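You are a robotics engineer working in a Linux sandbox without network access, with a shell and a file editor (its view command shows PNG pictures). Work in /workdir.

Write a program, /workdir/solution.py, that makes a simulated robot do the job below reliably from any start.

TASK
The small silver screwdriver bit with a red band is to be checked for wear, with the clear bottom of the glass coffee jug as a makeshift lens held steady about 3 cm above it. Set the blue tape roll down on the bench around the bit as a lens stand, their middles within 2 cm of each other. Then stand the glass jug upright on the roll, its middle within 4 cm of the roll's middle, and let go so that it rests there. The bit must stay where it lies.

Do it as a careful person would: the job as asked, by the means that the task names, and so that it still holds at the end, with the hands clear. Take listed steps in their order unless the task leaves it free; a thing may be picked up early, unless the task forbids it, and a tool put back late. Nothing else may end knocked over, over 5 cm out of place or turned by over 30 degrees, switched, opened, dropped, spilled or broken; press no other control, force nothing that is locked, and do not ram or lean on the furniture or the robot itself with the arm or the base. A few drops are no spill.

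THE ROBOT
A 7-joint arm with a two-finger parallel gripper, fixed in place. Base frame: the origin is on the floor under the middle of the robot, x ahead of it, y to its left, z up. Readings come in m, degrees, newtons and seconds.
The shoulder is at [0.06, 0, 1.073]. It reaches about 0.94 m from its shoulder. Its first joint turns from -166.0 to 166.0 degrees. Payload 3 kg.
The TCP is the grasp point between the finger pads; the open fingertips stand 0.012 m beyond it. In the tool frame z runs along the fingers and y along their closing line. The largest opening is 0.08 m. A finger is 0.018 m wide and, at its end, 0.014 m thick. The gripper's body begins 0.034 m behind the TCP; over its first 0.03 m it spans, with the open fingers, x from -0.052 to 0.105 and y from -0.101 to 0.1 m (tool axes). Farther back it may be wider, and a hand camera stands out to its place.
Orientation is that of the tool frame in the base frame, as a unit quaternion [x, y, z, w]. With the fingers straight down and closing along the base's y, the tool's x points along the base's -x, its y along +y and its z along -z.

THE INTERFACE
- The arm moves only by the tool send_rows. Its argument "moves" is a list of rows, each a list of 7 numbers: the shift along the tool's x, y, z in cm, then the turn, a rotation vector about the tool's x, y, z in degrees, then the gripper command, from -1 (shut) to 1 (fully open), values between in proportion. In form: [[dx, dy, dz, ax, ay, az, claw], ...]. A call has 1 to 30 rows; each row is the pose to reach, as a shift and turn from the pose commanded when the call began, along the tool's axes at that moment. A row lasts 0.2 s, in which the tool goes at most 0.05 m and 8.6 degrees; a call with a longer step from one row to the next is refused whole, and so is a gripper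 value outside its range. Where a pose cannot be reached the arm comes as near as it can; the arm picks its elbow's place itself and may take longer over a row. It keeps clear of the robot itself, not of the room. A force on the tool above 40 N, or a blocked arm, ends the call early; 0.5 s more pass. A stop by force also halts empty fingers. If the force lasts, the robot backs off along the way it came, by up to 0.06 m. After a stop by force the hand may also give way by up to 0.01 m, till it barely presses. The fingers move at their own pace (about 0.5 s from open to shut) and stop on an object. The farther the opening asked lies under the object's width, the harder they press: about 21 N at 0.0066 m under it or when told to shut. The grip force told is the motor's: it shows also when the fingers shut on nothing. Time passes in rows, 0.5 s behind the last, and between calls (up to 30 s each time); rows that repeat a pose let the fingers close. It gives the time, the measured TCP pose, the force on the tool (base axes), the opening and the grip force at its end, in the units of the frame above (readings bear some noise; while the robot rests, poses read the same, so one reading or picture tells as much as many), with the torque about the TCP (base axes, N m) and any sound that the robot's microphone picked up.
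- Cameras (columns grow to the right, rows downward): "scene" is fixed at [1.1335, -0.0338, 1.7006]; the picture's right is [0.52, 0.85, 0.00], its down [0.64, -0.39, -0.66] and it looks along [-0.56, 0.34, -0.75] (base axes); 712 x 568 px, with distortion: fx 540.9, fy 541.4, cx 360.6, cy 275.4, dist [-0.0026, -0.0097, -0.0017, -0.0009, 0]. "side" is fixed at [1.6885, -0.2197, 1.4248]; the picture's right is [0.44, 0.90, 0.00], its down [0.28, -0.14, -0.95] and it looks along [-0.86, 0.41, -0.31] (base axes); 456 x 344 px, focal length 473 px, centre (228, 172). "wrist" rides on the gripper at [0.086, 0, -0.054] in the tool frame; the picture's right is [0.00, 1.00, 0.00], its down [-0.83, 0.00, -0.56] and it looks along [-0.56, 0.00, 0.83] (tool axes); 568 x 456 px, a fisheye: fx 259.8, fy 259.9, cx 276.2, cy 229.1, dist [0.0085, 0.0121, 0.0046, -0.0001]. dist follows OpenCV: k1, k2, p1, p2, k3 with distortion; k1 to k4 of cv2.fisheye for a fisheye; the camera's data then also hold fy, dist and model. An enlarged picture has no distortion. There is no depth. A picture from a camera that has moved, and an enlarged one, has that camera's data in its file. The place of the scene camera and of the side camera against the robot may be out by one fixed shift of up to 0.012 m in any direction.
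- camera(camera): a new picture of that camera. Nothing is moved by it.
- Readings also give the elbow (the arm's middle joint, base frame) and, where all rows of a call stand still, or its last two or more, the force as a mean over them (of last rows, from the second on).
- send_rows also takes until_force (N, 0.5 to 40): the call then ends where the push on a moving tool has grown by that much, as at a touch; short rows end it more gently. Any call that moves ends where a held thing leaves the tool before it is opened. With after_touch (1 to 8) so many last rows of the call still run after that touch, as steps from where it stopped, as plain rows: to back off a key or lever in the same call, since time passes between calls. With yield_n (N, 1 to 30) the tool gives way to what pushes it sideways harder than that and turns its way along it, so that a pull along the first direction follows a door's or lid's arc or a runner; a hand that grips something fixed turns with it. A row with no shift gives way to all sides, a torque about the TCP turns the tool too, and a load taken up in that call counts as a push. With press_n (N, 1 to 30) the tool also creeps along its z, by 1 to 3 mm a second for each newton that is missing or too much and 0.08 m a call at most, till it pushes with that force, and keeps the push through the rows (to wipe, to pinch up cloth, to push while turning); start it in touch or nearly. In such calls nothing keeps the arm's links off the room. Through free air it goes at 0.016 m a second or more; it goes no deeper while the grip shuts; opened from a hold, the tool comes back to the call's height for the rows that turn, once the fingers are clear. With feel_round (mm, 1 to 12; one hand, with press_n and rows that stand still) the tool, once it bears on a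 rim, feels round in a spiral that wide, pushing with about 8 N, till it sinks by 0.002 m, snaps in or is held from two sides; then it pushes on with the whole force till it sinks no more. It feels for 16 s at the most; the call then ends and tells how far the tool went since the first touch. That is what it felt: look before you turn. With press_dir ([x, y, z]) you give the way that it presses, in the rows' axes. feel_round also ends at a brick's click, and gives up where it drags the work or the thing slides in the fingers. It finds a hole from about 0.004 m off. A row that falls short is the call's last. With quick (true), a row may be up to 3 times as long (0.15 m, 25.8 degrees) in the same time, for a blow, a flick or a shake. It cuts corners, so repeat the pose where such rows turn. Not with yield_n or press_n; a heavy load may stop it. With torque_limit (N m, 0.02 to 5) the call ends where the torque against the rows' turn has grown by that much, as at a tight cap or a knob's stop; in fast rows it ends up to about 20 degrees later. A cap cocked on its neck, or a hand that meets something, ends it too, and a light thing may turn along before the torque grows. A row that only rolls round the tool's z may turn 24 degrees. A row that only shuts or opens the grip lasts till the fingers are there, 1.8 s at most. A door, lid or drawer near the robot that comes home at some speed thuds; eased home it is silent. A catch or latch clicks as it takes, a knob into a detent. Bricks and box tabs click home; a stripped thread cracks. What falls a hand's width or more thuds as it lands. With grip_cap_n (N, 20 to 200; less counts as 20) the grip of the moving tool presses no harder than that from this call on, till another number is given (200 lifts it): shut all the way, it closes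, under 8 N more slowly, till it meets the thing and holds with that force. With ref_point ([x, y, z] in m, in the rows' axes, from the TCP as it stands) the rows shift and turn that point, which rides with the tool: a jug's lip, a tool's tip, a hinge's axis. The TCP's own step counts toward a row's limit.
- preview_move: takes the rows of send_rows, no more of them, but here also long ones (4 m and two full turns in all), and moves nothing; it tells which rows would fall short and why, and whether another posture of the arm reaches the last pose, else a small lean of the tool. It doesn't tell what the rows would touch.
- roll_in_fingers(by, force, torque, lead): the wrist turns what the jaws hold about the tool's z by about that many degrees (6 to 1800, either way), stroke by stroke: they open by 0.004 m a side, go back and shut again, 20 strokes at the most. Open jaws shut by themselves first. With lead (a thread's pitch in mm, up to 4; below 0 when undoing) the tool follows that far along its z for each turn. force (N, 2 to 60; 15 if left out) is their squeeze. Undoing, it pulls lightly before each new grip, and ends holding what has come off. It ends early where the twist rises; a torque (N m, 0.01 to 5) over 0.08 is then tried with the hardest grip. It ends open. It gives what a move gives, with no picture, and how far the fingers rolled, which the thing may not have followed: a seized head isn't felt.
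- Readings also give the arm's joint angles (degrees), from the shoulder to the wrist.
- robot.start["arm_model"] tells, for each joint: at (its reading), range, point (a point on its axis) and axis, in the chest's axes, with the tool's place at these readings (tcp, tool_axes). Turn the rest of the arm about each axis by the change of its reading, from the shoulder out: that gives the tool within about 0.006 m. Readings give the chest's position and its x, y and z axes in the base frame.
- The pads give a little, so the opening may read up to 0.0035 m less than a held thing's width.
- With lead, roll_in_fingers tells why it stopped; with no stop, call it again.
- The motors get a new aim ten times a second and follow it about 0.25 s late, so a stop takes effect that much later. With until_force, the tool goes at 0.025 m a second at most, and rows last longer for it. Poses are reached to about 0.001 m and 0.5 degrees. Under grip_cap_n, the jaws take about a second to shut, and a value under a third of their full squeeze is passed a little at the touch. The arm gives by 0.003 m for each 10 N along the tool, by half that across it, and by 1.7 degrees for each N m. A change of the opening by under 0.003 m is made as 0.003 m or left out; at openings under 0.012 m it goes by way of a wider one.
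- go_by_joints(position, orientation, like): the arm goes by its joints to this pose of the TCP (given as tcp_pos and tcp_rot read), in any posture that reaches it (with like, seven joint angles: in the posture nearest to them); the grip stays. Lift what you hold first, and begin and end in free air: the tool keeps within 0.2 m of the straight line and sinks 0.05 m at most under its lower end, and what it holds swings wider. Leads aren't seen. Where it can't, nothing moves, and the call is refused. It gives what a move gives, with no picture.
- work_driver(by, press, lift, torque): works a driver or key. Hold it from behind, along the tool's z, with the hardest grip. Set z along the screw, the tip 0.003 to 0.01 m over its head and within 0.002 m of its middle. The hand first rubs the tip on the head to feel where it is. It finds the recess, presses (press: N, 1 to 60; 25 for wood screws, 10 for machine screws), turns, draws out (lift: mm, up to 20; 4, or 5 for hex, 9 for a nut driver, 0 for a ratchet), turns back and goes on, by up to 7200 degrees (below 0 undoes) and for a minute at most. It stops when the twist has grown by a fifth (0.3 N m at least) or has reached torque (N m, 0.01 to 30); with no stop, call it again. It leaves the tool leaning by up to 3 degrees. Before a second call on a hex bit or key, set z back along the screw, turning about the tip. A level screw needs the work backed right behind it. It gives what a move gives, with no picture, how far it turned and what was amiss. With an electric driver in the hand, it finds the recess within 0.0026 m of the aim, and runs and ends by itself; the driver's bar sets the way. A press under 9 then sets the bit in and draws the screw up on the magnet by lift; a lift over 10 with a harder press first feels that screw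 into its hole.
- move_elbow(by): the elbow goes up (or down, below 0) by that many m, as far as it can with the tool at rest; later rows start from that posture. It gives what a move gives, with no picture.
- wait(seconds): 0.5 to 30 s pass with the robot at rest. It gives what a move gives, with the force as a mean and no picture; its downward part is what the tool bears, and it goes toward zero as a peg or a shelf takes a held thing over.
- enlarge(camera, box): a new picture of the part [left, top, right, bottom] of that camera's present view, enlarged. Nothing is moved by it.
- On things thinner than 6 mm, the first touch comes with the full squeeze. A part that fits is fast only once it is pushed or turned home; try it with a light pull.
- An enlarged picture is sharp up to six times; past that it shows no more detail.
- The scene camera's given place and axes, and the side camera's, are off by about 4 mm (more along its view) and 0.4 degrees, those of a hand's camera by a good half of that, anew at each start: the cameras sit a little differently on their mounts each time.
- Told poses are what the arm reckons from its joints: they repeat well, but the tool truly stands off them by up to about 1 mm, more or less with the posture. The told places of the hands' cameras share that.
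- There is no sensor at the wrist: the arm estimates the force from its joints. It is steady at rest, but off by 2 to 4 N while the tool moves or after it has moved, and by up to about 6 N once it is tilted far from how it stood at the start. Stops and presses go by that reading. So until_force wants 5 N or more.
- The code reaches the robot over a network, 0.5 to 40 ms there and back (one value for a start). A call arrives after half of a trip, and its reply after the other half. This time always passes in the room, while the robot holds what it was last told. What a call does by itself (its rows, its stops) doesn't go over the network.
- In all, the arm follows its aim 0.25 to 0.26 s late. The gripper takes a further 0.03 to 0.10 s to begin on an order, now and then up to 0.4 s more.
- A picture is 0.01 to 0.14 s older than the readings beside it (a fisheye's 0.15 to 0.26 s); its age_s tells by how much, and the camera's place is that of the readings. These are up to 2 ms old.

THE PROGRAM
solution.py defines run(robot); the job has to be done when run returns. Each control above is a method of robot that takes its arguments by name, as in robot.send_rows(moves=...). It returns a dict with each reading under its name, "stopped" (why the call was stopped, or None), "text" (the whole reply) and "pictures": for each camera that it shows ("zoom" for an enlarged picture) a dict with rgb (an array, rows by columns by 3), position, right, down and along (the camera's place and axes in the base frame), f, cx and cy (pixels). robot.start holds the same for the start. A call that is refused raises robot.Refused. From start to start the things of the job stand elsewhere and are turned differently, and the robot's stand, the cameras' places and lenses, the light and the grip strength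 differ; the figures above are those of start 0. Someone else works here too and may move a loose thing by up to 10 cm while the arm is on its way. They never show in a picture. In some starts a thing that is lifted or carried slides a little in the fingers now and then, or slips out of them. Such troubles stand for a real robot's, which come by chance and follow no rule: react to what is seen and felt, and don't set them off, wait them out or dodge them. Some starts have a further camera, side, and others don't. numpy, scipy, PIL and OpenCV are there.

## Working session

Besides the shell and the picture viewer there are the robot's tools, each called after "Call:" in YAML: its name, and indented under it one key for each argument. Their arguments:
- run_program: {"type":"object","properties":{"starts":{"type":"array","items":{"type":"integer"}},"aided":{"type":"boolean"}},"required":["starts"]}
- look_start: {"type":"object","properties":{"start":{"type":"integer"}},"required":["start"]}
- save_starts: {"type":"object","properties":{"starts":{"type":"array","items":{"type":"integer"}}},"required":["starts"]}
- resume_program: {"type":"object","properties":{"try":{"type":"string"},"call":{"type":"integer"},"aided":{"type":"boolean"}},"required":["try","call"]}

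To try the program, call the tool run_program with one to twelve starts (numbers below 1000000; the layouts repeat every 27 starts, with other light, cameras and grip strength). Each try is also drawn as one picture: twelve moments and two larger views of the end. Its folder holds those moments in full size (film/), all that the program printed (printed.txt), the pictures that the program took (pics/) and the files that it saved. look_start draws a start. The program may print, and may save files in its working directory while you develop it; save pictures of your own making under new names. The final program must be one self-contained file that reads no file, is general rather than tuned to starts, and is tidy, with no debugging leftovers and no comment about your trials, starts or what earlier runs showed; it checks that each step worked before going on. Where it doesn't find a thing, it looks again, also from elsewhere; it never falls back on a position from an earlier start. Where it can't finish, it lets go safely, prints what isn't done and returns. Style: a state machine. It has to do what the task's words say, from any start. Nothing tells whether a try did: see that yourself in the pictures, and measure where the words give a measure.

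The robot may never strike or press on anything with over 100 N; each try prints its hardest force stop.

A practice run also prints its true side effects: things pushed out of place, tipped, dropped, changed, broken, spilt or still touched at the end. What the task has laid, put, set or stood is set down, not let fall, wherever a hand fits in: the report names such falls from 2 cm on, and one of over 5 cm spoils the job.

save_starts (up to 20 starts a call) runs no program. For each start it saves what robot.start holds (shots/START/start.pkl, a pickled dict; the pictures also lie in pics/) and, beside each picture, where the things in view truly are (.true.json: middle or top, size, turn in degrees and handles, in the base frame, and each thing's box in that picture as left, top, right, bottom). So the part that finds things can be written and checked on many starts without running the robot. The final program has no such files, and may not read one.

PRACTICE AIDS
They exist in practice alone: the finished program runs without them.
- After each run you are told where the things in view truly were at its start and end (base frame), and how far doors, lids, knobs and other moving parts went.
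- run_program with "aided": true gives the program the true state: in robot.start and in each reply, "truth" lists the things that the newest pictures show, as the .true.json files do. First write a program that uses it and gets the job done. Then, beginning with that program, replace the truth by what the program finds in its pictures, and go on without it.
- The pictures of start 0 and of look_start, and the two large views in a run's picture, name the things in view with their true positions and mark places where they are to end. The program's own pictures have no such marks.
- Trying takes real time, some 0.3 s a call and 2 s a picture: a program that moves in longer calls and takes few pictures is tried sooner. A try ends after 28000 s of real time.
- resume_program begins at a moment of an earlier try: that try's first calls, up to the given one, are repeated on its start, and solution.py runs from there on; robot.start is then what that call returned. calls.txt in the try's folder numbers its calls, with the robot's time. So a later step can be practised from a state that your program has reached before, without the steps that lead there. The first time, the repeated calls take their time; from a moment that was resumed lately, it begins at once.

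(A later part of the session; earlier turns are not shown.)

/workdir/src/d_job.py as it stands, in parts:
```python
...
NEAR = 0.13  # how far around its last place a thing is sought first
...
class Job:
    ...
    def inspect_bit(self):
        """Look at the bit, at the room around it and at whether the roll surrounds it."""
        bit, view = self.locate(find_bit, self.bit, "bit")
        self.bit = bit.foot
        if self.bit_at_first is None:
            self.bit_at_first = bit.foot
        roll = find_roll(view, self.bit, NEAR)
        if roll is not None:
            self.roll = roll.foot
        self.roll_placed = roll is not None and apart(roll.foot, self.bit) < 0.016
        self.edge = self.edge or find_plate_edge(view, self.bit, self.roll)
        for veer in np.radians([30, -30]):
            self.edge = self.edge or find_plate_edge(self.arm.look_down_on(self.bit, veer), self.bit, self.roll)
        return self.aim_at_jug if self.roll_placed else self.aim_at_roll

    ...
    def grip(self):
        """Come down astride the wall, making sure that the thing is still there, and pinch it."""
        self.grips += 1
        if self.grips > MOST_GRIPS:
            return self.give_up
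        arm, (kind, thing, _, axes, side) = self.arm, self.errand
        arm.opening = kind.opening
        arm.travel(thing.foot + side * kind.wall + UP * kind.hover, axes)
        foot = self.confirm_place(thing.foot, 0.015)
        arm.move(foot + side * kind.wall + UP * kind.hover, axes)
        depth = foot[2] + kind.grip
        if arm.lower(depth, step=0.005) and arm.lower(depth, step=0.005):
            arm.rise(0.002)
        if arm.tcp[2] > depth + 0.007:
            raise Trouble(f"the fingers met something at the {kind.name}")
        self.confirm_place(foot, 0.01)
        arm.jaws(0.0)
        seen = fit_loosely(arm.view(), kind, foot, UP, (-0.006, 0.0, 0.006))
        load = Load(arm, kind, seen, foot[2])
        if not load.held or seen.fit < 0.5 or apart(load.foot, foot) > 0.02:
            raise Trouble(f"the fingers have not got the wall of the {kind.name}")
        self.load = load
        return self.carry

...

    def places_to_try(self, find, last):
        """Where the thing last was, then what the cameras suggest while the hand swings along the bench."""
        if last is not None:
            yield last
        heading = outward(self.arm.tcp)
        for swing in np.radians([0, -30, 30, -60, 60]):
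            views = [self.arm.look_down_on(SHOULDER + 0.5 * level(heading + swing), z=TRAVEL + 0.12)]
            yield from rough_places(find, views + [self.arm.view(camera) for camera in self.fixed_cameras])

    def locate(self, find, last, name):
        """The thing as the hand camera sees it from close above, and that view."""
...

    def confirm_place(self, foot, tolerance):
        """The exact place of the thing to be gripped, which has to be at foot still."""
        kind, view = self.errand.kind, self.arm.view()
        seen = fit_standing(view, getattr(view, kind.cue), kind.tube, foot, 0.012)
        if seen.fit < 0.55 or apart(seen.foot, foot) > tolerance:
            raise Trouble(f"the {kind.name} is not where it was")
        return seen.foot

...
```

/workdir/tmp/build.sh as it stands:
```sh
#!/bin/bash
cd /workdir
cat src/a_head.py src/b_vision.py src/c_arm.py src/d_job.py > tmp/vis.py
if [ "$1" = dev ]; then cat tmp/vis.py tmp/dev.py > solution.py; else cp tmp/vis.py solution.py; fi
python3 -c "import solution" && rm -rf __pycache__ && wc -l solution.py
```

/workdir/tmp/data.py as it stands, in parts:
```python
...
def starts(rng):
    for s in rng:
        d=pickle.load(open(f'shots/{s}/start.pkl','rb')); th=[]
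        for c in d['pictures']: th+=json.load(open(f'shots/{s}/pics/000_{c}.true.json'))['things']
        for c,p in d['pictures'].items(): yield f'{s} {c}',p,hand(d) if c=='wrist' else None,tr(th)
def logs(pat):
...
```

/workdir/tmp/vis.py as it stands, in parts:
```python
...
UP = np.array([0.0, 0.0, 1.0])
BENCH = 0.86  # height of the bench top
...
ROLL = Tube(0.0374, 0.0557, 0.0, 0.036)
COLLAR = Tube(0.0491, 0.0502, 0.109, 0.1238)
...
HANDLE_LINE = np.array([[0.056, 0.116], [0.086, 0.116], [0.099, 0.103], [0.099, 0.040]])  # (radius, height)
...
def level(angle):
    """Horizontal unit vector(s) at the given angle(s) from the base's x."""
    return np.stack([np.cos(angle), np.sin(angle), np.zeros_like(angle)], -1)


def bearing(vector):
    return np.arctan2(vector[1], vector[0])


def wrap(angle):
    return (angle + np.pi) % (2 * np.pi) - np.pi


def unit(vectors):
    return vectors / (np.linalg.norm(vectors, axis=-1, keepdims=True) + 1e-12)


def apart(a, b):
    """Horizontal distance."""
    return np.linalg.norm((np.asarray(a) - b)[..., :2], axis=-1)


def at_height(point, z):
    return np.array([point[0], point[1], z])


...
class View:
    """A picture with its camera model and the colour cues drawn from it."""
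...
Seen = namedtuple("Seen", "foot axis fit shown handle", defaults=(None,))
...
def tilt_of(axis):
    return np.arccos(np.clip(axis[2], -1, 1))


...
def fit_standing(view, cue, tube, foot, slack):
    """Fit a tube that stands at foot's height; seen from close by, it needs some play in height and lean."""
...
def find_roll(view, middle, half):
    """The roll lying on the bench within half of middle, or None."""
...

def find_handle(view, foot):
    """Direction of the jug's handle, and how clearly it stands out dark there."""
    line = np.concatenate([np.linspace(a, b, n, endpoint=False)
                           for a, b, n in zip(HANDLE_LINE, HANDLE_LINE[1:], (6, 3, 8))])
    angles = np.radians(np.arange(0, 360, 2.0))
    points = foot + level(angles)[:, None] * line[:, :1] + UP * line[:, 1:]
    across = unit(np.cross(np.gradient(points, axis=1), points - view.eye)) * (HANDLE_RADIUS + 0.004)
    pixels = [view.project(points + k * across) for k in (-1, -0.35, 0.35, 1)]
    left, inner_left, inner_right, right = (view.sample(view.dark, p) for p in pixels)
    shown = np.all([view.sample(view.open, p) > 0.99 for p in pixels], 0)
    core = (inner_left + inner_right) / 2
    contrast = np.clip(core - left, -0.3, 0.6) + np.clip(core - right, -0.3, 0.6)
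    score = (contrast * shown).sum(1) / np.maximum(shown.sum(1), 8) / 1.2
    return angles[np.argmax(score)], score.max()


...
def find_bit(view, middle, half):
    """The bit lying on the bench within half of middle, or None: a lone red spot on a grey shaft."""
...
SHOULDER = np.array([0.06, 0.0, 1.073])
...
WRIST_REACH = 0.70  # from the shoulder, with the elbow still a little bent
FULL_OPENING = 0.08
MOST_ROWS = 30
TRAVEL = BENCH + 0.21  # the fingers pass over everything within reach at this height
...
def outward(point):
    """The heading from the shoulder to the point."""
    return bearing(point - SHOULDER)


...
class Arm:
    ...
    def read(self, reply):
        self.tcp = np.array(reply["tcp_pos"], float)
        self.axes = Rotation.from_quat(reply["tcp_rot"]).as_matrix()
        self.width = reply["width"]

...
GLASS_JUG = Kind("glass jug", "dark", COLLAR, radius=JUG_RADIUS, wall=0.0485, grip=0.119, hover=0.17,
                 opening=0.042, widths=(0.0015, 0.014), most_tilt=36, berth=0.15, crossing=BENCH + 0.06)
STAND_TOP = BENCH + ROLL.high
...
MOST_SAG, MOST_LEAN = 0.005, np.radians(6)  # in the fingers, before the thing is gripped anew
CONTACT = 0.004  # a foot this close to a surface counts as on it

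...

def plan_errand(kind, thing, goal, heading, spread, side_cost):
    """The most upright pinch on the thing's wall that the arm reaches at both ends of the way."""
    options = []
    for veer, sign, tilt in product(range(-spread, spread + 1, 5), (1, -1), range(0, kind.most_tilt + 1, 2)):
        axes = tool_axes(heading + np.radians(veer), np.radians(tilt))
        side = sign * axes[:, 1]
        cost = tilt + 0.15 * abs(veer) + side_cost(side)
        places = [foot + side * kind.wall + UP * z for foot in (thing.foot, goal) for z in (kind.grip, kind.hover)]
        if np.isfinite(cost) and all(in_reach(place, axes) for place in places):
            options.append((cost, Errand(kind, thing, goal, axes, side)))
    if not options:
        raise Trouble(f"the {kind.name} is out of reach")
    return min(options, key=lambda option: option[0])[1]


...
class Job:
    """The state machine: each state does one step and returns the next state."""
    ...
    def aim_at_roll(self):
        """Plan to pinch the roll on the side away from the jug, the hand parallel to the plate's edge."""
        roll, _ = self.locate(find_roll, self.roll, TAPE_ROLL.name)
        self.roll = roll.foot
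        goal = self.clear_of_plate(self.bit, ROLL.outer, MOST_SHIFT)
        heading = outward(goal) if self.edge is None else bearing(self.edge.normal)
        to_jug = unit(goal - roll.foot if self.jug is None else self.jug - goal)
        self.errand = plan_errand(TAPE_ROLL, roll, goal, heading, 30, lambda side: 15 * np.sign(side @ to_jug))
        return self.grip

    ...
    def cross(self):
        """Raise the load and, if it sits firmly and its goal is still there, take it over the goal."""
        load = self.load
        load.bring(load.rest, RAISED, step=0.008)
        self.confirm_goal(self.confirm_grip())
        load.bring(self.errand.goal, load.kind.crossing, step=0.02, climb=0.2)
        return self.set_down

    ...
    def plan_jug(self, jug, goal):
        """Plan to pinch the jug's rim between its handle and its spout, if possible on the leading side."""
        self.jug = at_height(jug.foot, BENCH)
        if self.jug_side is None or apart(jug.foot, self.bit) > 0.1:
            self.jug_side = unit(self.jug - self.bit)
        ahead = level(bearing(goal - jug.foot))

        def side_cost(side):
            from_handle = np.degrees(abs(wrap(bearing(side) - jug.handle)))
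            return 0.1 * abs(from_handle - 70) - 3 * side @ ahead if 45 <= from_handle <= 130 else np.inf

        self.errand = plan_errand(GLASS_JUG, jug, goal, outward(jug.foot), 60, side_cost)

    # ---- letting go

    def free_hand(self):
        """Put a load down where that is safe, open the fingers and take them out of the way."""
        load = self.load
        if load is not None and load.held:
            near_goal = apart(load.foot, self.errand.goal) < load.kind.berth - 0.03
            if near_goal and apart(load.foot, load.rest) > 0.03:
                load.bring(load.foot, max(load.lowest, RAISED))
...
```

View /workdir/runs/008_start27/film.png

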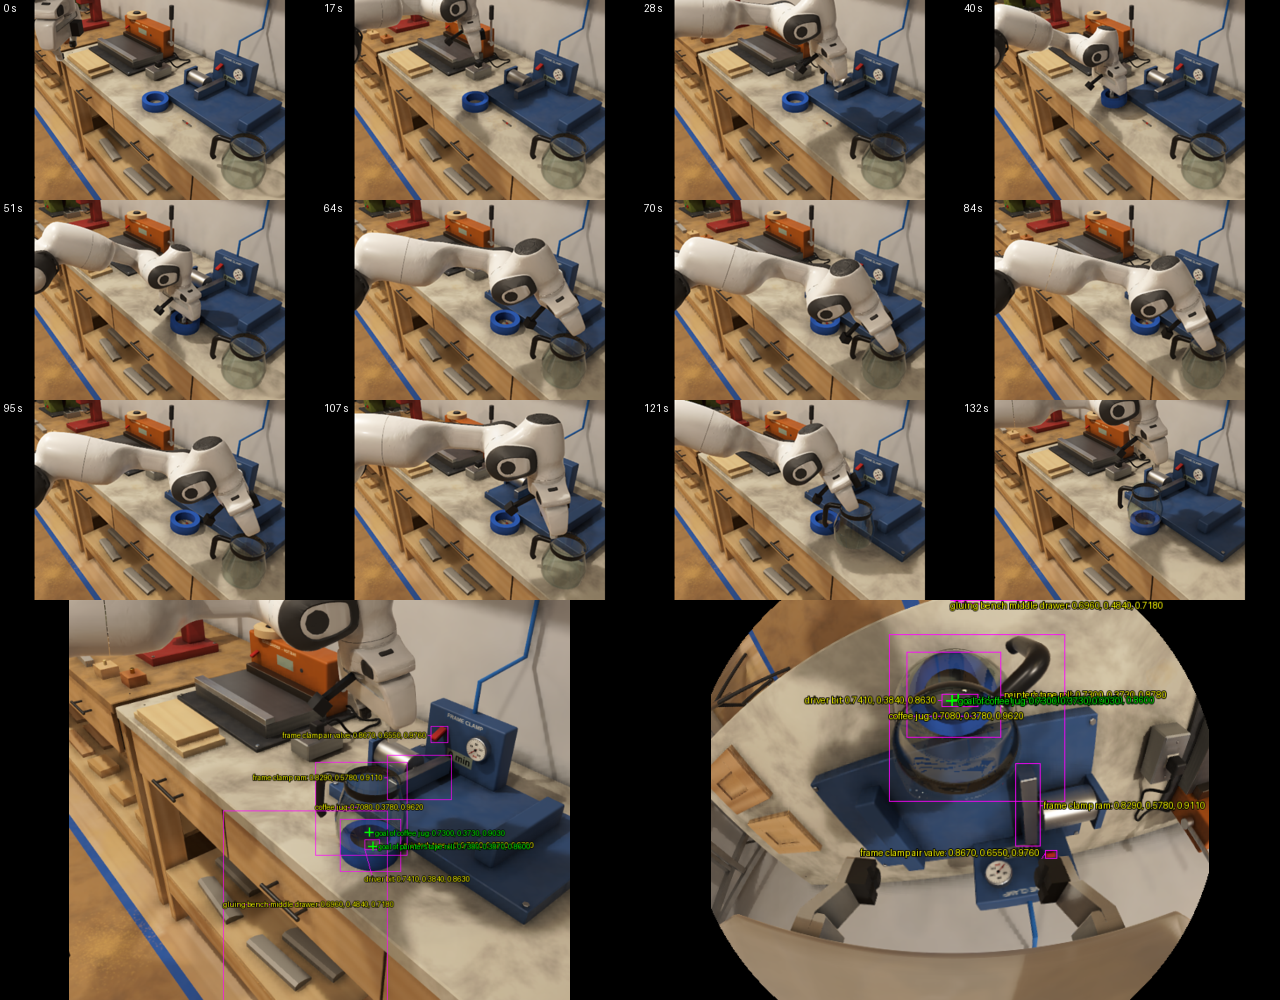

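```bash
cd /workdir && cat tmp/ov.py; cat tmp/data.py | head -40; ls tmp
```

```text
import sys; sys.path.insert(0,'tmp')
from vis import *; from data import *
import data
def overlay(v,p,cue,tube,s,scale=2):
    im=cv2.resize(p['rgb'],None,fx=scale,fy=scale,interpolation=cv2.INTER_CUBIC)
    pts,nr=outline(v,tube,s.foot,s.axis); px=v.project(pts)
    allowed=max(1.5,0.0012/v.pixel_size(s.foot+s.axis*(tube.low+tube.high)/2))
    o,f,sh=find_edges(v,cue,px,nr,2*allowed+1)
    for q,oo,ff,ss in zip(px,o,f,sh):
        c=(128,128,128) if not ss else (0,255,0) if abs(oo)<=allowed and ff>.12 else (255,255,0) if ff>.12 else (255,0,0)
        cv2.circle(im,tuple(((q+.5)*scale).astype(int)),2,c,-1)
    return im
if __name__=='__main__':
    pat=sys.argv[1]; kind=sys.argv[2]; idx=set(map(int,sys.argv[3:])); ims=[]
    for name,p,h,t in logs(pat):
        if int(name.split()[1]) not in idx: continue
        v=View(p,h); cue,tube=(v.dark,COLLAR) if kind=='jug' else (v.blue,ROLL)
        s=fit_tube(v,cue,tube,t[kind],loose=True); s0=fit_tube(v,cue,tube,t[kind])
        print(name,np.round((s.foot-t[kind])*1000),round(s.fit,2),round(s0.fit,2),np.degrees(tilt_of(s.axis)).round(1))
        ims.append(overlay(v,p,cue,tube,s))
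    while len(ims)%2: ims.append(ims[0]*0)
    cv2.imwrite('tmp/m.png',np.vstack([np.hstack(ims[i:i+2]) for i in range(0,len(ims),2)])[...,::-1])
import pickle,json,glob,numpy as np
from scipy.spatial.transform import Rotation
def tr(things):
    t={x['name']:x for x in things}; o={}
    if "painter's tape roll" in t: r=t["painter's tape roll"]; o['roll']=np.array(r['centre'])-[0,0,.018]; o['rolltilt']=r['tilt']
    if 'coffee jug' in t:
        j=t['coffee jug']; y=np.radians(j['yaw']); o['jug']=np.array(j['centre'])-.0225*np.array([np.cos(y),np.sin(y),0])-[0,0,.066]; o['yaw']=y; o['jugtilt']=j['tilt']
    if 'driver bit' in t: o['bit']=np.array(t['driver bit']['centre']); o['bityaw']=np.radians(t['driver bit']['yaw'])
    if 'gluing bench top' in t: o['top']=t['gluing bench top']
    return o
def hand(r): return np.array(r['tcp_pos']),Rotation.from_quat(r['tcp_rot']).as_matrix(),r['width']
def starts(rng):
    for s in rng:
        d=pickle.load(open(f'shots/{s}/start.pkl','rb')); th=[]
        for c in d['pictures']: th+=json.load(open(f'shots/{s}/pics/000_{c}.true.json'))['things']
        for c,p in d['pictures'].items(): yield f'{s} {c}',p,hand(d) if c=='wrist' else None,tr(th)
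def logs(pat):
    for f in sorted(glob.glob(pat)):
        L=pickle.load(open(f+'/log.pkl','rb')); known={}
        for i,(tag,r) in enumerate(L):
            if 'tcp_pos' in r: h=hand(r)
            known.update(tr(r.get('truth') or []))
            for c,p in r.get('pictures',{}).items():
                if tag!='start': yield f'{f[5:]} {i} {tag} {c}',p,h if c=='wrist' else None,dict(known)
build.sh
cal.py
cal2.py
crop.png
crop.py
data.py
dev.py
ev.py
explore.py
faults.py
geo.py
lay.py
ln.py
m.png
meas.py
mont.py
o.txt
ortho.png
ortho.py
ov.py
sheet.py
sheet0.png
sheet18.png
sheet9.png
showlog.py
src_007
st.py
t1.py
t2.py
t3.py
t4.py
t5.py
t6.py
t7.py
vis.py
```

```bash
cd /workdir && python3 tmp/ov.py 'runs/008_start27' jug 46 59 72 85 && python3 -c "
import cv2; im=cv2.imread('tmp/m.png'); cv2.imwrite('tmp/m.png',cv2.resize(im,None,fx=.75,fy=.75,interpolation=cv2.INTER_AREA))"
```

```text
008_start27 46 grip/confirm_place wrist [-5. 15. -0.] 0.82 0.52 2.3
008_start27 59 grip/confirm_place wrist [-5. 12. -3.] 0.57 0.23 1.0
008_start27 72 grip/confirm_place wrist [-3. 11. -3.] 0.64 0.1 0.4
008_start27 85 grip/confirm_place wrist [-8. 10. -3.] 0.62 0.13 1.9
```

View /workdir/tmp/m.png

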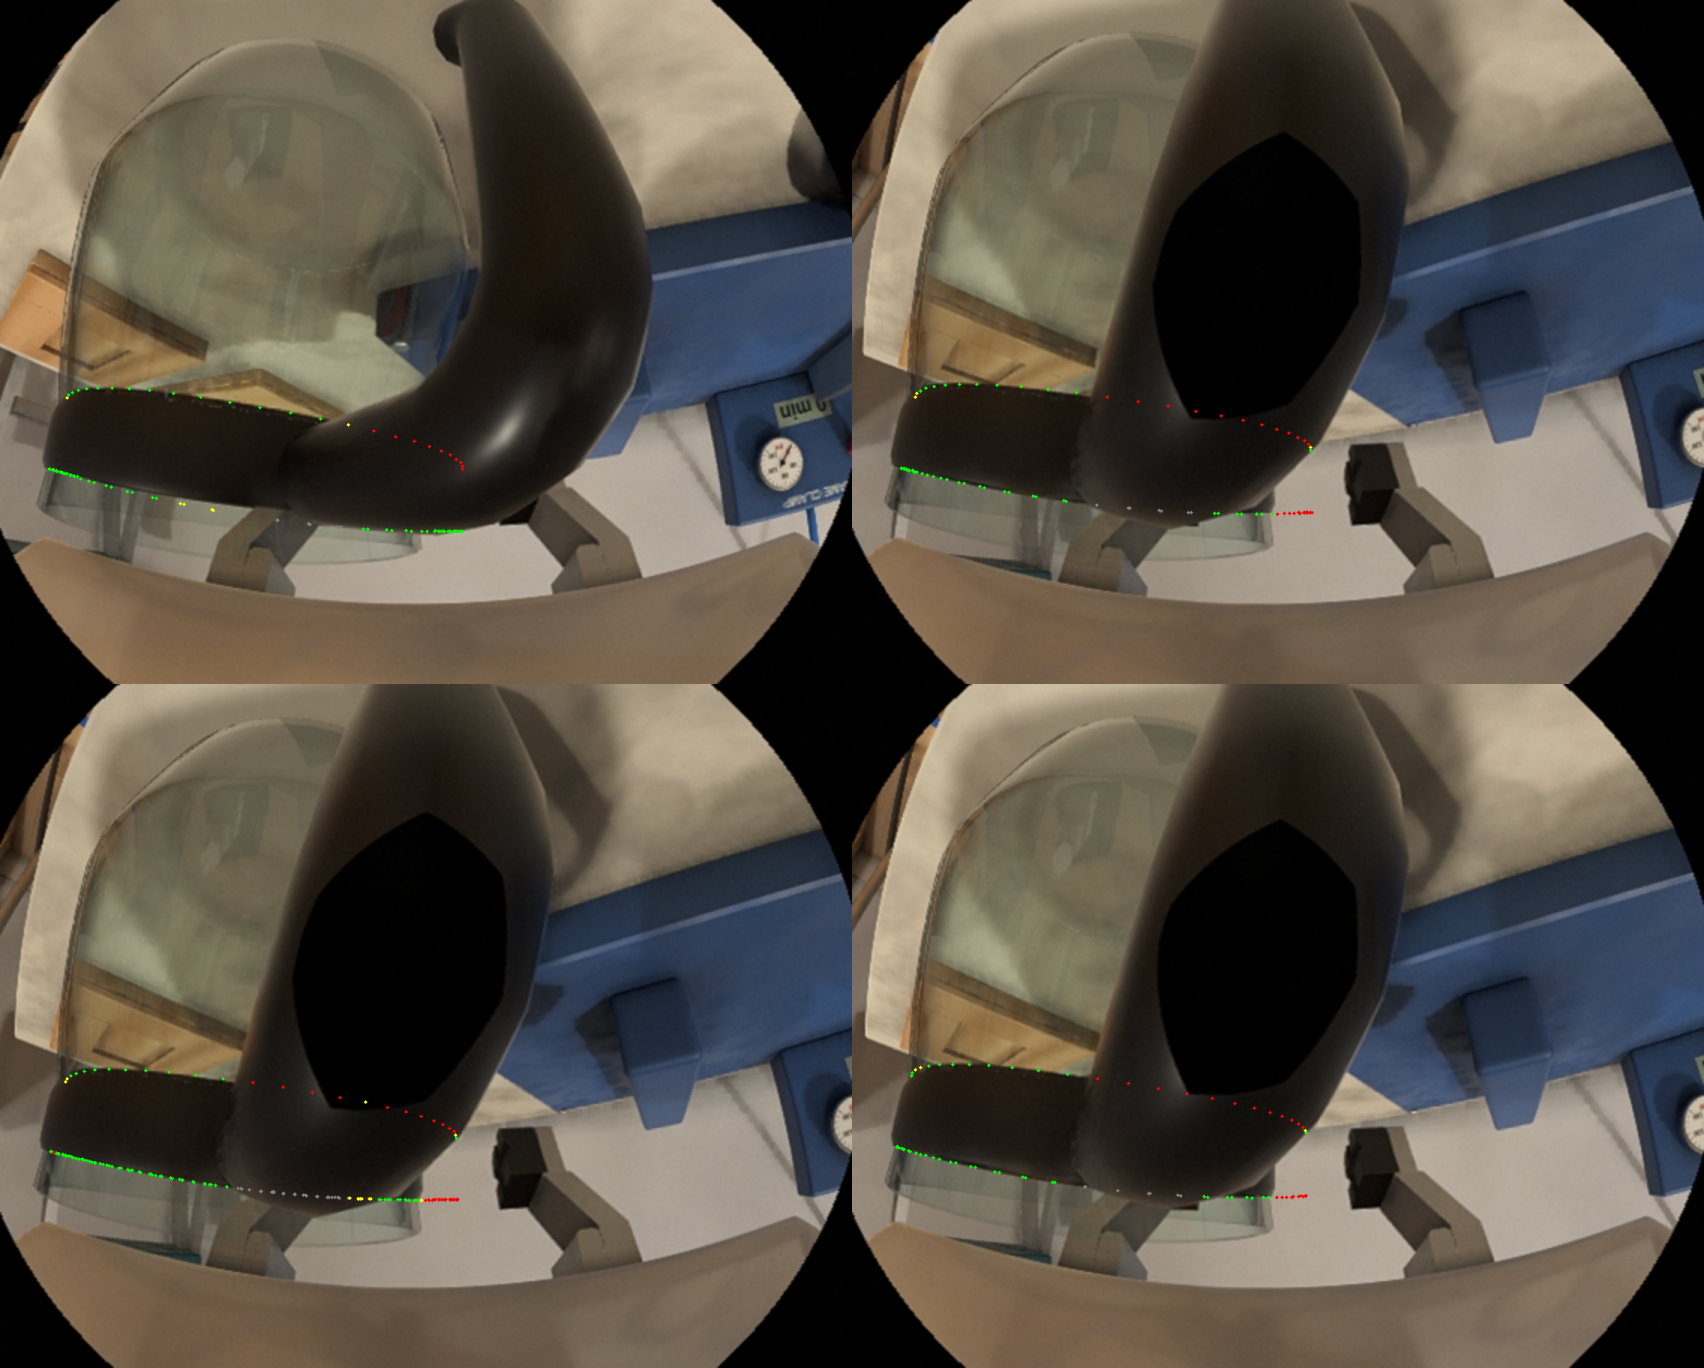

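```bash
cd /workdir && cat > tmp/t8.py <<'E'
import sys; sys.path.insert(0,'tmp')
from vis import *; from data import *
rows=[]
for name,p,h,t in logs('runs/00[678]_*'):
    if 'wrist' not in name or 'jug' not in t: continue
    if not('grip/confirm_place' in name): continue
    tcp,axes,w=h
    if abs(tcp[2]-t['jug'][2]-0.119)>0.006 or apart(tcp,t['jug'])>0.06: continue
    eye=np.array(p['position'])
    line=t['jug']+level(t['yaw'])*HANDLE_LINE[:,:1]+UP*HANDLE_LINE[:,1:]
    room=np.linalg.norm(line-eye,axis=1).min()
    v=View(p,h); s=fit_standing(v,v.dark,COLLAR,t['jug'],0.012)
    rows.append((room,name.split()[0]+' '+name.split()[1],np.degrees(tilt_of(-axes[:,2])),1000*apart(s.foot,t['jug']),s.fit,np.degrees(wrap(bearing(eye-t['jug'])-t['yaw']))))
for r in sorted(rows): print('%.3f %s tilt %.0f err %.1f fit %.2f cam-handle angle %.0f'%r)
E
python3 tmp/t8.py
```

```text
0.022 008_start27 72 tilt 30 err 8.2 fit 0.69 cam-handle angle 3
0.023 008_start27 59 tilt 30 err 12.2 fit 0.58 cam-handle angle 4
0.023 008_start27 85 tilt 30 err 11.0 fit 0.62 cam-handle angle 3
0.030 007_start20 34 tilt 26 err 2.2 fit 0.84 cam-handle angle -3
0.034 008_start27 46 tilt 30 err 12.6 fit 0.87 cam-handle angle 14
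0.048 007_start19 34 tilt 14 err 3.5 fit 0.83 cam-handle angle -15
0.052 007_start25 40 tilt 6 err 4.4 fit 0.90 cam-handle angle -8
0.052 008_start28 50 tilt 4 err 1.3 fit 0.81 cam-handle angle -6
0.054 007_start21 48 tilt 8 err 3.0 fit 0.89 cam-handle angle 13
0.056 008_start34 104 tilt 2 err 0.6 fit 0.83 cam-handle angle -8
0.057 007_start14 44 tilt 4 err 1.6 fit 0.83 cam-handle angle 14
0.057 007_start24 43 tilt 0 err 2.3 fit 0.77 cam-handle angle -4
0.057 007_start17 34 tilt 2 err 2.0 fit 0.89 cam-handle angle -8
0.058 008_start26 38 tilt 0 err 3.9 fit 0.82 cam-handle angle -6
0.062 008_start34 124 tilt 8 err 0.8 fit 0.85 cam-handle angle -24
0.063 007_start16 50 tilt 16 err 1.1 fit 0.88 cam-handle angle -31
0.065 007_start23 34 tilt 0 err 2.3 fit 0.83 cam-handle angle -19
0.068 008_start32 74 tilt 12 err 0.9 fit 0.87 cam-handle angle -33
0.068 008_start33 66 tilt 0 err 4.7 fit 0.81 cam-handle angle 23
0.082 008_start34 87 tilt 0 err 1.5 fit 0.88 cam-handle angle -37
0.088 008_start32 94 tilt 0 err 1.8 fit 0.90 cam-handle angle -42
0.093 008_start34 52 tilt 0 err 1.0 fit 0.90 cam-handle angle -48
0.094 008_start33 44 tilt 0 err 4.0 fit 0.92 cam-handle angle -47
0.103 008_start29 44 tilt 0 err 1.3 fit 0.91 cam-handle angle -61
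0.108 008_start34 70 tilt 0 err 0.7 fit 0.92 cam-handle angle -68
0.139 007_start13 30 tilt 0 err 0.9 fit 0.83 cam-handle angle 106
0.152 008_start31 64 tilt 4 err 1.0 fit 0.83 cam-handle angle -130
0.153 007_start22 44 tilt 0 err 3.1 fit 0.84 cam-handle angle 140
0.164 007_start18 34 tilt 0 err 2.6 fit 0.86 cam-handle angle -170
```

```bash
cd /workdir && python3 - <<'E'
p='src/d_job.py'; s=open(p).read()
s=s.replace('def plan_errand(kind, thing, goal, heading, spread, side_cost):','def plan_errand(kind, thing, goal, heading, spread, pinch_cost):')
s=s.replace('cost = tilt + 0.15 * abs(veer) + side_cost(side)','cost = tilt + 0.15 * abs(veer) + pinch_cost(axes, side)')
s=s.replace('30, lambda side: 15 * np.sign(side @ to_jug))','30, lambda _, side: 15 * np.sign(side @ to_jug))')
old=s[s.index('        """Plan to pinch the jug\'s rim between'):s.index('    # ---- letting go')]
new='''        """Plan to pinch the jug's rim between handle and spout, with the hand camera clear of the handle."""
        self.jug = at_height(jug.foot, BENCH)
        if self.jug_side is None or apart(jug.foot, self.bit) > 0.1:
            self.jug_side = unit(self.jug - self.bit)
        ahead = level(bearing(goal - jug.foot))
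        handle = handle_points(jug.handle)

        def pinch_cost(axes, side):
            from_handle = np.degrees(abs(wrap(bearing(side) - jug.handle)))
            camera = side * GLASS_JUG.wall + UP * GLASS_JUG.grip + axes @ HAND_CAMERA
            if not 45 <= from_handle <= 130 or np.linalg.norm(handle - camera, axis=1).min() < CAMERA_ROOM:
                return np.inf
            return 0.1 * abs(from_handle - 70) - 3 * side @ ahead

        self.errand = plan_errand(GLASS_JUG, jug, goal, outward(jug.foot), 60, pinch_cost)

'''
s=s.replace(old,new)
s=s.replace('''CONTACT = 0.004 ''','''CAMERA_ROOM = 0.05  # kept between the hand camera and the jug's handle
CONTACT = 0.004 ''')
open(p,'w').write(s)
p='src/c_arm.py'; s=open(p).read()
s=s.replace('''FULL_OPENING = 0.08
''','''HAND_CAMERA = np.array([0.086, 0.0, -0.054])  # in the tool frame
FULL_OPENING = 0.08
''')
open(p,'w').write(s)
p='src/b_vision.py'; s=open(p).read()
old=s[s.index('def find_handle'):s.index('    across = unit(np.cross(np.gradient')]
new='''def handle_points(angle):
    """Points along the middle of the jug's handle, from the jug's foot, for the given direction(s)."""
    line = np.concatenate([np.linspace(a, b, n, endpoint=False)
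                           for a, b, n in zip(HANDLE_LINE, HANDLE_LINE[1:], (6, 3, 8))])
    return level(angle)[..., None, :] * line[:, :1] + UP * line[:, 1:]


def find_handle(view, foot):
    """Direction of the jug's handle, and how clearly it stands out dark there."""
    angles = np.radians(np.arange(0, 360, 2.0))
    points = foot + handle_points(angles)
'''
s=s.replace(old,new)
open(p,'w').write(s)
E
tmp/build.sh dev; cat > tmp/t9.py <<'E'
import sys; sys.path.insert(0,'tmp')
import vis
from vis import *; from data import *
import time
rng=np.random.default_rng(0)
seen={}
for name,p,h,t in starts(range(27)): seen[name.split()[0]]=t
j=Job.__new__(Job)
def plan(t,jug,yaw,room):
    vis.CAMERA_ROOM=room
    j.bit=at_height(t['bit'],BENCH); j.jug_side=None
    try:
        j.plan_jug(Seen(at_height(jug,BENCH),UP,1,1,yaw),at_height(t['bit'],STAND_TOP)); e=j.errand
        return '%2.0f/%4.0f/%4.0f'%(np.degrees(tilt_of(-e.axes[:,2])),np.degrees(wrap(bearing(-e.axes[:,0])-outward(jug))),np.degrees(wrap(bearing(e.side)-yaw)))
    except Trouble: return 'XXXXXXXXXXXX'
for k,t in seen.items():
    t0=time.time()
    out=[]
    for d in (0,0.05,0.1):
        jug=t['jug']+d*level(np.radians(-45))
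        out.append('%.3f '%apart(jug,SHOULDER)+plan(t,jug,t['yaw'],0)+' > '+plan(t,jug,t['yaw'],0.05))
    print('%2s'%k,'yaw %4.0f'%np.degrees(t['yaw']),' | '.join(out),'%.2f'%((time.time()-t0)/6))
E
python3 tmp/t9.py
```

```text
963 solution.py
 0 yaw  159 0.868 26/  10/ -49 > 24/ -20/ 101 | 0.897 36/  15/ -46 > 36/ -15/ 104 | 0.928 XXXXXXXXXXXX > XXXXXXXXXXXX 0.10
 1 yaw -135 0.819  6/  45/ -83 >  6/  45/ -83 | 0.850 18/  25/-105 > 18/  25/-105 | 0.883 30/  20/-113 > 30/  20/-113 0.10
 2 yaw -135 0.764  0/   0/-122 >  0/   0/-122 | 0.791  0/  30/ -95 >  0/  30/ -95 | 0.821  6/  55/ -73 >  6/  55/ -73 0.11
 3 yaw  -89 0.748  0/  35/-127 >  0/  35/-127 | 0.771  0/  40/-125 >  0/  40/-125 | 0.797  0/  40/-128 >  0/  40/-128 0.09
 4 yaw  -61 0.814  2/ -60/ -73 >  2/ -60/ -73 | 0.840 14/ -35/ -51 > 14/ -35/ -51 | 0.868 24/ -30/ -49 > 24/ -30/ -49 0.09
 5 yaw -127 0.831 10/  50/ -76 > 10/  50/ -76 | 0.855 20/  25/-104 > 20/  25/-104 | 0.882 30/  15/-117 > 30/  15/-117 0.09
 6 yaw -142 0.726  0/   0/-109 >  0/   0/-109 | 0.749  0/   0/-112 >  0/   0/-112 | 0.774  0/  10/-105 >  0/  10/-105 0.12
 7 yaw -135 0.777  0/  15/-108 >  0/  15/-108 | 0.805  0/  55/ -71 >  0/  55/ -71 | 0.836 12/  45/ -84 > 12/  45/ -84 0.11
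 8 yaw -161 0.739  0/   0/ -90 >  0/   0/ -90 | 0.763  0/   0/ -93 >  0/   0/ -93 | 0.788  0/  30/ -66 >  0/  30/ -66 0.12
 9 yaw -135 0.775  0/  10/-113 >  0/  10/-113 | 0.803  0/  50/ -76 >  0/  50/ -76 | 0.833 12/  35/ -94 > 12/  35/ -94 0.11
10 yaw  132 0.796  0/ -60/  82 >  0/ -60/  82 | 0.830 18/  -5/ -45 > 10/ -60/  80 | 0.865 30/  -5/ -48 > 24/ -15/ 122 0.10
11 yaw -135 0.783  0/  20/ -97 >  0/  20/ -97 | 0.807  0/  55/ -65 >  0/  55/ -65 | 0.833 12/  30/ -93 > 12/  30/ -93 0.09
12 yaw -158 0.739  0/   0/ -99 >  0/   0/ -99 | 0.766  0/   0/-102 >  0/   0/-102 | 0.796  0/  40/ -65 >  0/  40/ -65 0.08
13 yaw   77 0.766  0/  15/  46 >  0/  15/  46 | 0.790  0/  30/  58 >  0/  30/  58 | 0.816  6/  40/  65 >  6/  40/  65 0.07
14 yaw  132 0.768  4/ -15/ -48 >  4/ -15/ -48 | 0.799  0/ -60/  84 >  0/ -60/  84 | 0.831 10/ -55/  86 > 10/ -55/  86 0.09
15 yaw    0 0.885 30/ -25/ -53 > 30/ -25/ -53 | 0.872 26/ -20/ -51 > 26/ -20/ -51 | 0.861 22/ -20/ -54 > 22/ -20/ -54 0.07
16 yaw -122 0.846 16/  35/ -99 > 16/  35/ -99 | 0.873 26/  20/-117 > 26/  20/-117 | 0.902 XXXXXXXXXXXX > XXXXXXXXXXXX 0.09
17 yaw -135 0.808  2/  50/ -70 >  2/  50/ -70 | 0.834 12/  35/ -88 > 12/  35/ -88 | 0.863 22/  25/-101 > 22/  25/-101 0.11
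18 yaw  -33 0.724  0/ -15/ 129 >  0/ -15/ 129 | 0.746  0/ -15/ 125 >  0/ -15/ 125 | 0.771  0/  -5/ -48 >  0/  -5/ -48 0.12
19 yaw -134 0.843 16/  25/ -99 > 16/  25/ -99 | 0.871 26/  15/-111 > 26/  15/-111 | 0.901 XXXXXXXXXXXX > XXXXXXXXXXXX 0.10
20 yaw -177 0.873 26/  20/ -67 > 34/  -5/ -92 | 0.905 XXXXXXXXXXXX > XXXXXXXXXXXX | 0.939 XXXXXXXXXXXX > XXXXXXXXXXXX 0.10
21 yaw  129 0.793  0/ -35/ 122 >  0/ -35/ 122 | 0.819  6/ -60/  94 >  6/ -60/  94 | 0.846 16/ -35/ 116 > 16/ -35/ 116 0.07
22 yaw   25 0.748  0/   0/  79 >  0/   0/  79 | 0.775  0/  10/  86 >  0/  10/  86 | 0.805 10/   0/  73 > 10/   0/  73 0.08
23 yaw -176 0.753  0/   0/ -78 >  0/   0/ -78 | 0.778  0/  15/ -66 >  0/  15/ -66 | 0.806  6/  20/ -64 >  6/  20/ -64 0.08
24 yaw -167 0.826 10/  30/ -63 > 14/  10/ -83 | 0.855 20/  25/ -71 > 24/   5/ -91 | 0.887 32/  15/ -83 > 34/   5/ -93 0.07
25 yaw  172 0.794  6/   5/ -67 >  6/   5/ -67 | 0.824 14/   5/ -70 > 10/  25/ -50 | 0.855 22/  10/ -68 > 22/ -10/  92 0.08
26 yaw -140 0.807  0/  55/ -63 >  0/  55/ -63 | 0.836 12/  40/ -81 > 12/  40/ -81 | 0.866 24/  20/-104 > 24/  20/-104 0.07
```

```bash
cd /workdir && cat > tmp/mv.py <<'E'
import sys,glob,pickle; sys.path.insert(0,'tmp')
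from vis import *; from data import tr
for f in sorted(glob.glob('runs/0*')):
    try: L=pickle.load(open(f+'/log.pkl','rb'))
    except Exception: continue
    known={}
    for i,(tag,r) in enumerate(L):
        t=tr(r.get('truth') or [])
        for k in('roll','jug','bit'):
            if k in t and k in known and apart(t[k],known[k])>0.02 and r.get('width',0)>0.035 and 'let_go' not in tag:
                print(f[5:],i,tag[-25:],k,np.round(known[k][:2],3),'->',np.round(t[k][:2],3),'d %.3f dir %4.0f'%(apart(t[k],known[k]),np.degrees(bearing(t[k]-known[k]))),'reach %.3f -> %.3f'%(apart(known[k],SHOULDER),apart(t[k],SHOULDER)))
        known.update(t)
E
python3 tmp/mv.py
```

```text
004_start1 25 move jug [0.872 0.106] -> [0.839 0.158] d 0.061 dir  122 reach 0.819 -> 0.795
004_start2 25 move jug [0.804 0.174] -> [0.86  0.153] d 0.060 dir  -20 reach 0.764 -> 0.815
005_start0 6 grip/travel/move roll [0.601 0.499] -> [0.552 0.484] d 0.051 dir -163 reach 0.736 -> 0.690
005_start3 25 grip/travel/move roll [0.543 0.441] -> [0.527 0.523] d 0.084 dir  101 reach 0.654 -> 0.701
006_start0 6 grip/travel/move roll [0.601 0.499] -> [0.602 0.446] d 0.053 dir  -89 reach 0.736 -> 0.702
006_start10 6 grip/travel/move roll [0.48  0.404] -> [0.525 0.378] d 0.052 dir  -30 reach 0.583 -> 0.599
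006_start4 6 grip/travel/move roll [0.514 0.524] -> [0.558 0.506] d 0.048 dir  -22 reach 0.693 -> 0.710
006_start4 8 _down_on/travel/rise/move roll [0.559 0.505] -> [0.594 0.49 ] d 0.038 dir  -23 reach 0.710 -> 0.725
006_start5 6 grip/travel/move roll [0.56  0.513] -> [0.543 0.561] d 0.051 dir  110 reach 0.716 -> 0.740
006_start6 31 grip/travel/move jug [0.745 0.24 ] -> [0.775 0.239] d 0.031 dir   -1 reach 0.726 -> 0.754
006_start9 31 grip/travel/move jug [0.818 0.16 ] -> [0.871 0.133] d 0.059 dir  -27 reach 0.775 -> 0.822
007_start14 6 grip/travel/move roll [0.531 0.491] -> [0.483 0.504] d 0.050 dir  165 reach 0.680 -> 0.658
007_start21 30 grip/travel/move jug [0.822 0.22 ] -> [0.788 0.239] d 0.040 dir  150 reach 0.793 -> 0.766
007_start22 6 grip/travel/move roll [0.516 0.475] -> [0.559 0.438] d 0.057 dir  -41 reach 0.658 -> 0.664
007_start24 30 grip/travel/move jug [0.873 0.145] -> [0.833 0.189] d 0.060 dir  132 reach 0.826 -> 0.796
007_start25 6 grip/travel/move roll [0.496 0.457] -> [0.54  0.432] d 0.051 dir  -30 reach 0.632 -> 0.646
008_start29 6 grip/travel/move roll [0.448 0.505] -> [0.44  0.564] d 0.060 dir   98 reach 0.637 -> 0.680
008_start31 30 grip/travel/move roll [0.664 0.425] -> [0.614 0.417] d 0.051 dir -171 reach 0.739 -> 0.693
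008_start33 6 grip/travel/move roll [0.44  0.535] -> [0.482 0.509] d 0.049 dir  -32 reach 0.656 -> 0.661
```

```bash
cd /workdir && grep -H -E '^(carry|cross|set_down|recover)' runs/00[3-8]_*/full.txt | sed 's/runs.//; s/.full.txt//' | grep -v -E '008_start(29|30|31)'; echo; grep -B14 -m1 'carry: the glass jug slipped' runs/008_start34/full.txt | cut -c1-200; echo; grep -A12 'cross/bring' runs/008_start28/full.txt | tail -32 | cut -c1-200
```

```text
006_start0:carry: the tape roll has slid in the fingers
006_start0:carry: the glass jug has slid in the fingers
006_start0:carry: the glass jug has slid in the fingers
006_start0:carry: the glass jug has slid in the fingers
006_start10:carry: the glass jug has slid in the fingers
006_start10:carry: the glass jug slipped out of the fingers
006_start5:carry: the glass jug has slid in the fingers
006_start7:carry: the tape roll has slid in the fingers
006_start8:carry: the glass jug has slid in the fingers
007_start16:carry: the tape roll has slid in the fingers
008_start28:carry: the tape roll has slid in the fingers
008_start32:carry: the tape roll has slid in the fingers
008_start32:carry: the glass jug has slid in the fingers
008_start34:carry: the tape roll has slid in the fingers
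008_start34:carry: the glass jug slipped out of the fingers
008_start34:cross: the glass jug has slid in the fingers

  #49 pic {'camera': 'wrist'} grip/confirm_place
      fit_standing err[-1 -0 -0] fit 0.79 sh 0.87 tilt 1.1
  #50  66.8 grip/move                        tcp[798 200 169] w42.0 F[ 0  0 -1]  | roll[686 292 0] jug[821 157 0] bit[690 292 3] 
  #51  69.3 grip/lower                       tcp[798 200 120] w42.0 F[0 1 0]  | roll[686 292 0] jug[821 157 0] bit[690 292 3] 
  #52 pic {'camera': 'wrist'} grip/confirm_place
      fit_standing err[-0 -1 -0] fit 0.89 sh 0.82 tilt 1.0
  #53  70.9 grip/jaws                        tcp[798 200 120] w5.3 F[0 3 1]  | roll[686 292 0] jug[821 158 1] t1 bit[690 292 3] 
  #54 pic {'camera': 'wrist'} grip
      fit_loosely err[5 -3 -5] fit 0.97 sh 0.64 tilt 2.0
  #55  72.2 carry/bring/move                 tcp[798 201 137] w5.8 F[ 0  1 -4]  | roll[686 292 0] jug[821 163 14] t5 bit[690 292 3] 
  #56 pic {'camera': 'wrist'} carry/confirm_grip/watch
      fit_loosely err[6 3 -3] fit 0.97 sh 0.64 tilt 5.0
      slide [1 11 -3] sag -0.5 lean 5.5 foot err [6 3 1]
  #57  73.9 carry/bring/move                 tcp[766 219 147] w0.0 F[0 0 0] stopped in row 3: the held thing left the tool; the commande | roll[686 292 0] jug[798 185 0] bit[690 292 3] 
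carry: the glass jug slipped out of the fingers

  #36 pic {'camera': 'wrist'} set_down/watch
      fit_loosely err[2 1 -1] fit 0.97 sh 0.68 tilt 1.0
      slide [-0 0 0] sag 0.3 lean 0.5 foot err [2 1 -0]
      find_bit None
  #37  54.6 set_down/lower_onto/lower        tcp[647 302 21] w21.7 F[-1 -3 -1] stopped in row 18: the force on the tool changed by as much  | roll[678 270 0] jug[872 106 0] bit[680 272 3] 
  #38  55.9 set_down/let_go/jaws             tcp[646 302 21] w47.7 F[-1 -2 -1]  | roll[678 270 0] jug[872 106 0] bit[680 272 3] 
  #39  56.8 set_down/let_go/rise/move        tcp[646 301 65] w47.7 F[-1  0 -1]  | roll[678 270 0] jug[872 106 0] bit[680 272 3] 
  #40  58.3 te/look_down_on/travel/rise/move tcp[647 301 210] w79.7 F[-1 -1 -3]  | roll[678 270 0] jug[872 106 0] bit[680 272 3] 
  #41  59.9 /locate/look_down_on/travel/move tcp[680 271 210] w79.7 F[-2  0 -1]  | roll[678 270 0] jug[872 106 0] bit[680 272 3] 
  #42 pic {'camera': 'wrist'} inspect_bit/locate/look_down_on
      find_bit err[-0 -1 -3] fit 1.00 sh 1.00 tilt 0.0
      find_roll err[2 -1 0] fit 0.99 sh 1.00 tilt 0.7
--
  #57  77.7 cross/bring/move                 tcp[746 192 165] w5.3 F[ 0 -2 -5]  | roll[678 270 0] jug[792 173 47] t2 bit[680 272 3] 
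  #58 pic {'camera': 'wrist'} cross/confirm_grip/watch
      fit_loosely err[6 -0 0] fit 0.87 sh 0.63 tilt 2.3
      slide [3 -0 1] sag 0.5 lean 1.3 foot err [6 -0 0]
  #59  79.0 cross/bring/move                 tcp[705 225 180] w5.3 F[-1 -1 -4]  | roll[678 270 0] jug[751 207 62] t2 bit[680 272 3] 
  #60  80.3 cross/jaws                       tcp[706 225 180] w20.1 F[ 0 -3  0]  | roll[678 270 0] jug[751 220 29] t12 bit[680 272 3] 
  #61  81.8 cross/bring/move                 tcp[629 288 179] w2.5 F[ 0 -3 -1]  | roll[678 270 0] jug[680 274 39] t7 bit[680 272 3] 
  #62 pic {'camera': 'wrist'} set_down/watch
      fit_loosely err[12 2 2] fit 0.85 sh 0.77 tilt 8.0
      slide [15 8 -20] sag 24.9 lean 7.1 foot err [12 2 2]
      find_roll None
  #63  83.2 set_down/lower_onto/lower        tcp[629 288 179] w2.5 F[ 1 -2  3] stopped in row 3: the force on the tool changed by as much a | roll[678 270 0] jug[679 274 39] t6 bit[680 272 3] 
  #64  84.6 set_down/let_go/jaws             tcp[629 288 178] w41.5 F[-2 -2  0]  | roll[678 270 0] jug[683 278 36] bit[680 272 3] 
  #65  85.5 set_down/let_go/rise/move        tcp[629 288 230] w41.5 F[-1  0 -2]  | roll[678 270 0] jug[683 278 36] bit[680 272 3] 
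  #66  87.8 enexpr>/look_down_on/travel/move tcp[680 269 269] w79.4 F[-2  0 -3]  | roll[678 270 0] jug[683 278 36] bit[680 272 3] 
  #67 pic {'camera': 'wrist'} inspect_stack/<genexpr>/<genexpr>/<genexpr>/look_down_on
      find_jug err[1 -2 0] fit 0.88 sh 1.00 tilt 0.6 herr -1
      find_roll err[2 -1 0] fit 0.89 sh 1.00 tilt 0.8
      find_bit err[-2 -1 -3] fit 0.85 sh 1.00 tilt 0.0
```

```bash
cd /workdir && python3 - <<'E'
p='src/d_job.py'; s=open(p).read()
s=s.replace('''        bit, view = self.locate(find_bit, self.bit, "bit")
''','''        bit, view = self.locate(self.find_bit_or_cover, self.bit, "bit")
''')
s=s.replace('''    def places_to_try(self, find, last):''','''    def find_bit_or_cover(self, view, middle, half):
        """The bit; while the roll's wall lies over the place where it was seen, that place."""
        bit = find_bit(view, middle, half)
        if bit is None and self.bit_at_first is not None:
            roll = find_roll(view, self.bit, NEAR)
            if roll is not None and ROLL.inner - 0.015 < apart(roll.foot, self.bit) < ROLL.outer + 0.008:
                return roll._replace(foot=self.bit)
        return bit

    def places_to_try(self, find, last):''')
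s=s.replace('''        foot = self.confirm_place(thing.foot, 0.015)''','''        foot = self.confirm_place(thing.foot)''')
s=s.replace('''        self.confirm_place(foot, 0.01)''','''        self.confirm_place(foot)''')
s=s.replace('def confirm_place(self, foot, tolerance):','def confirm_place(self, foot):')
s=s.replace('apart(seen.foot, foot) > tolerance:','apart(seen.foot, foot) > 0.015:')
open(p,'w').write(s)
E
tmp/build.sh dev
```

```text
972 solution.py
```

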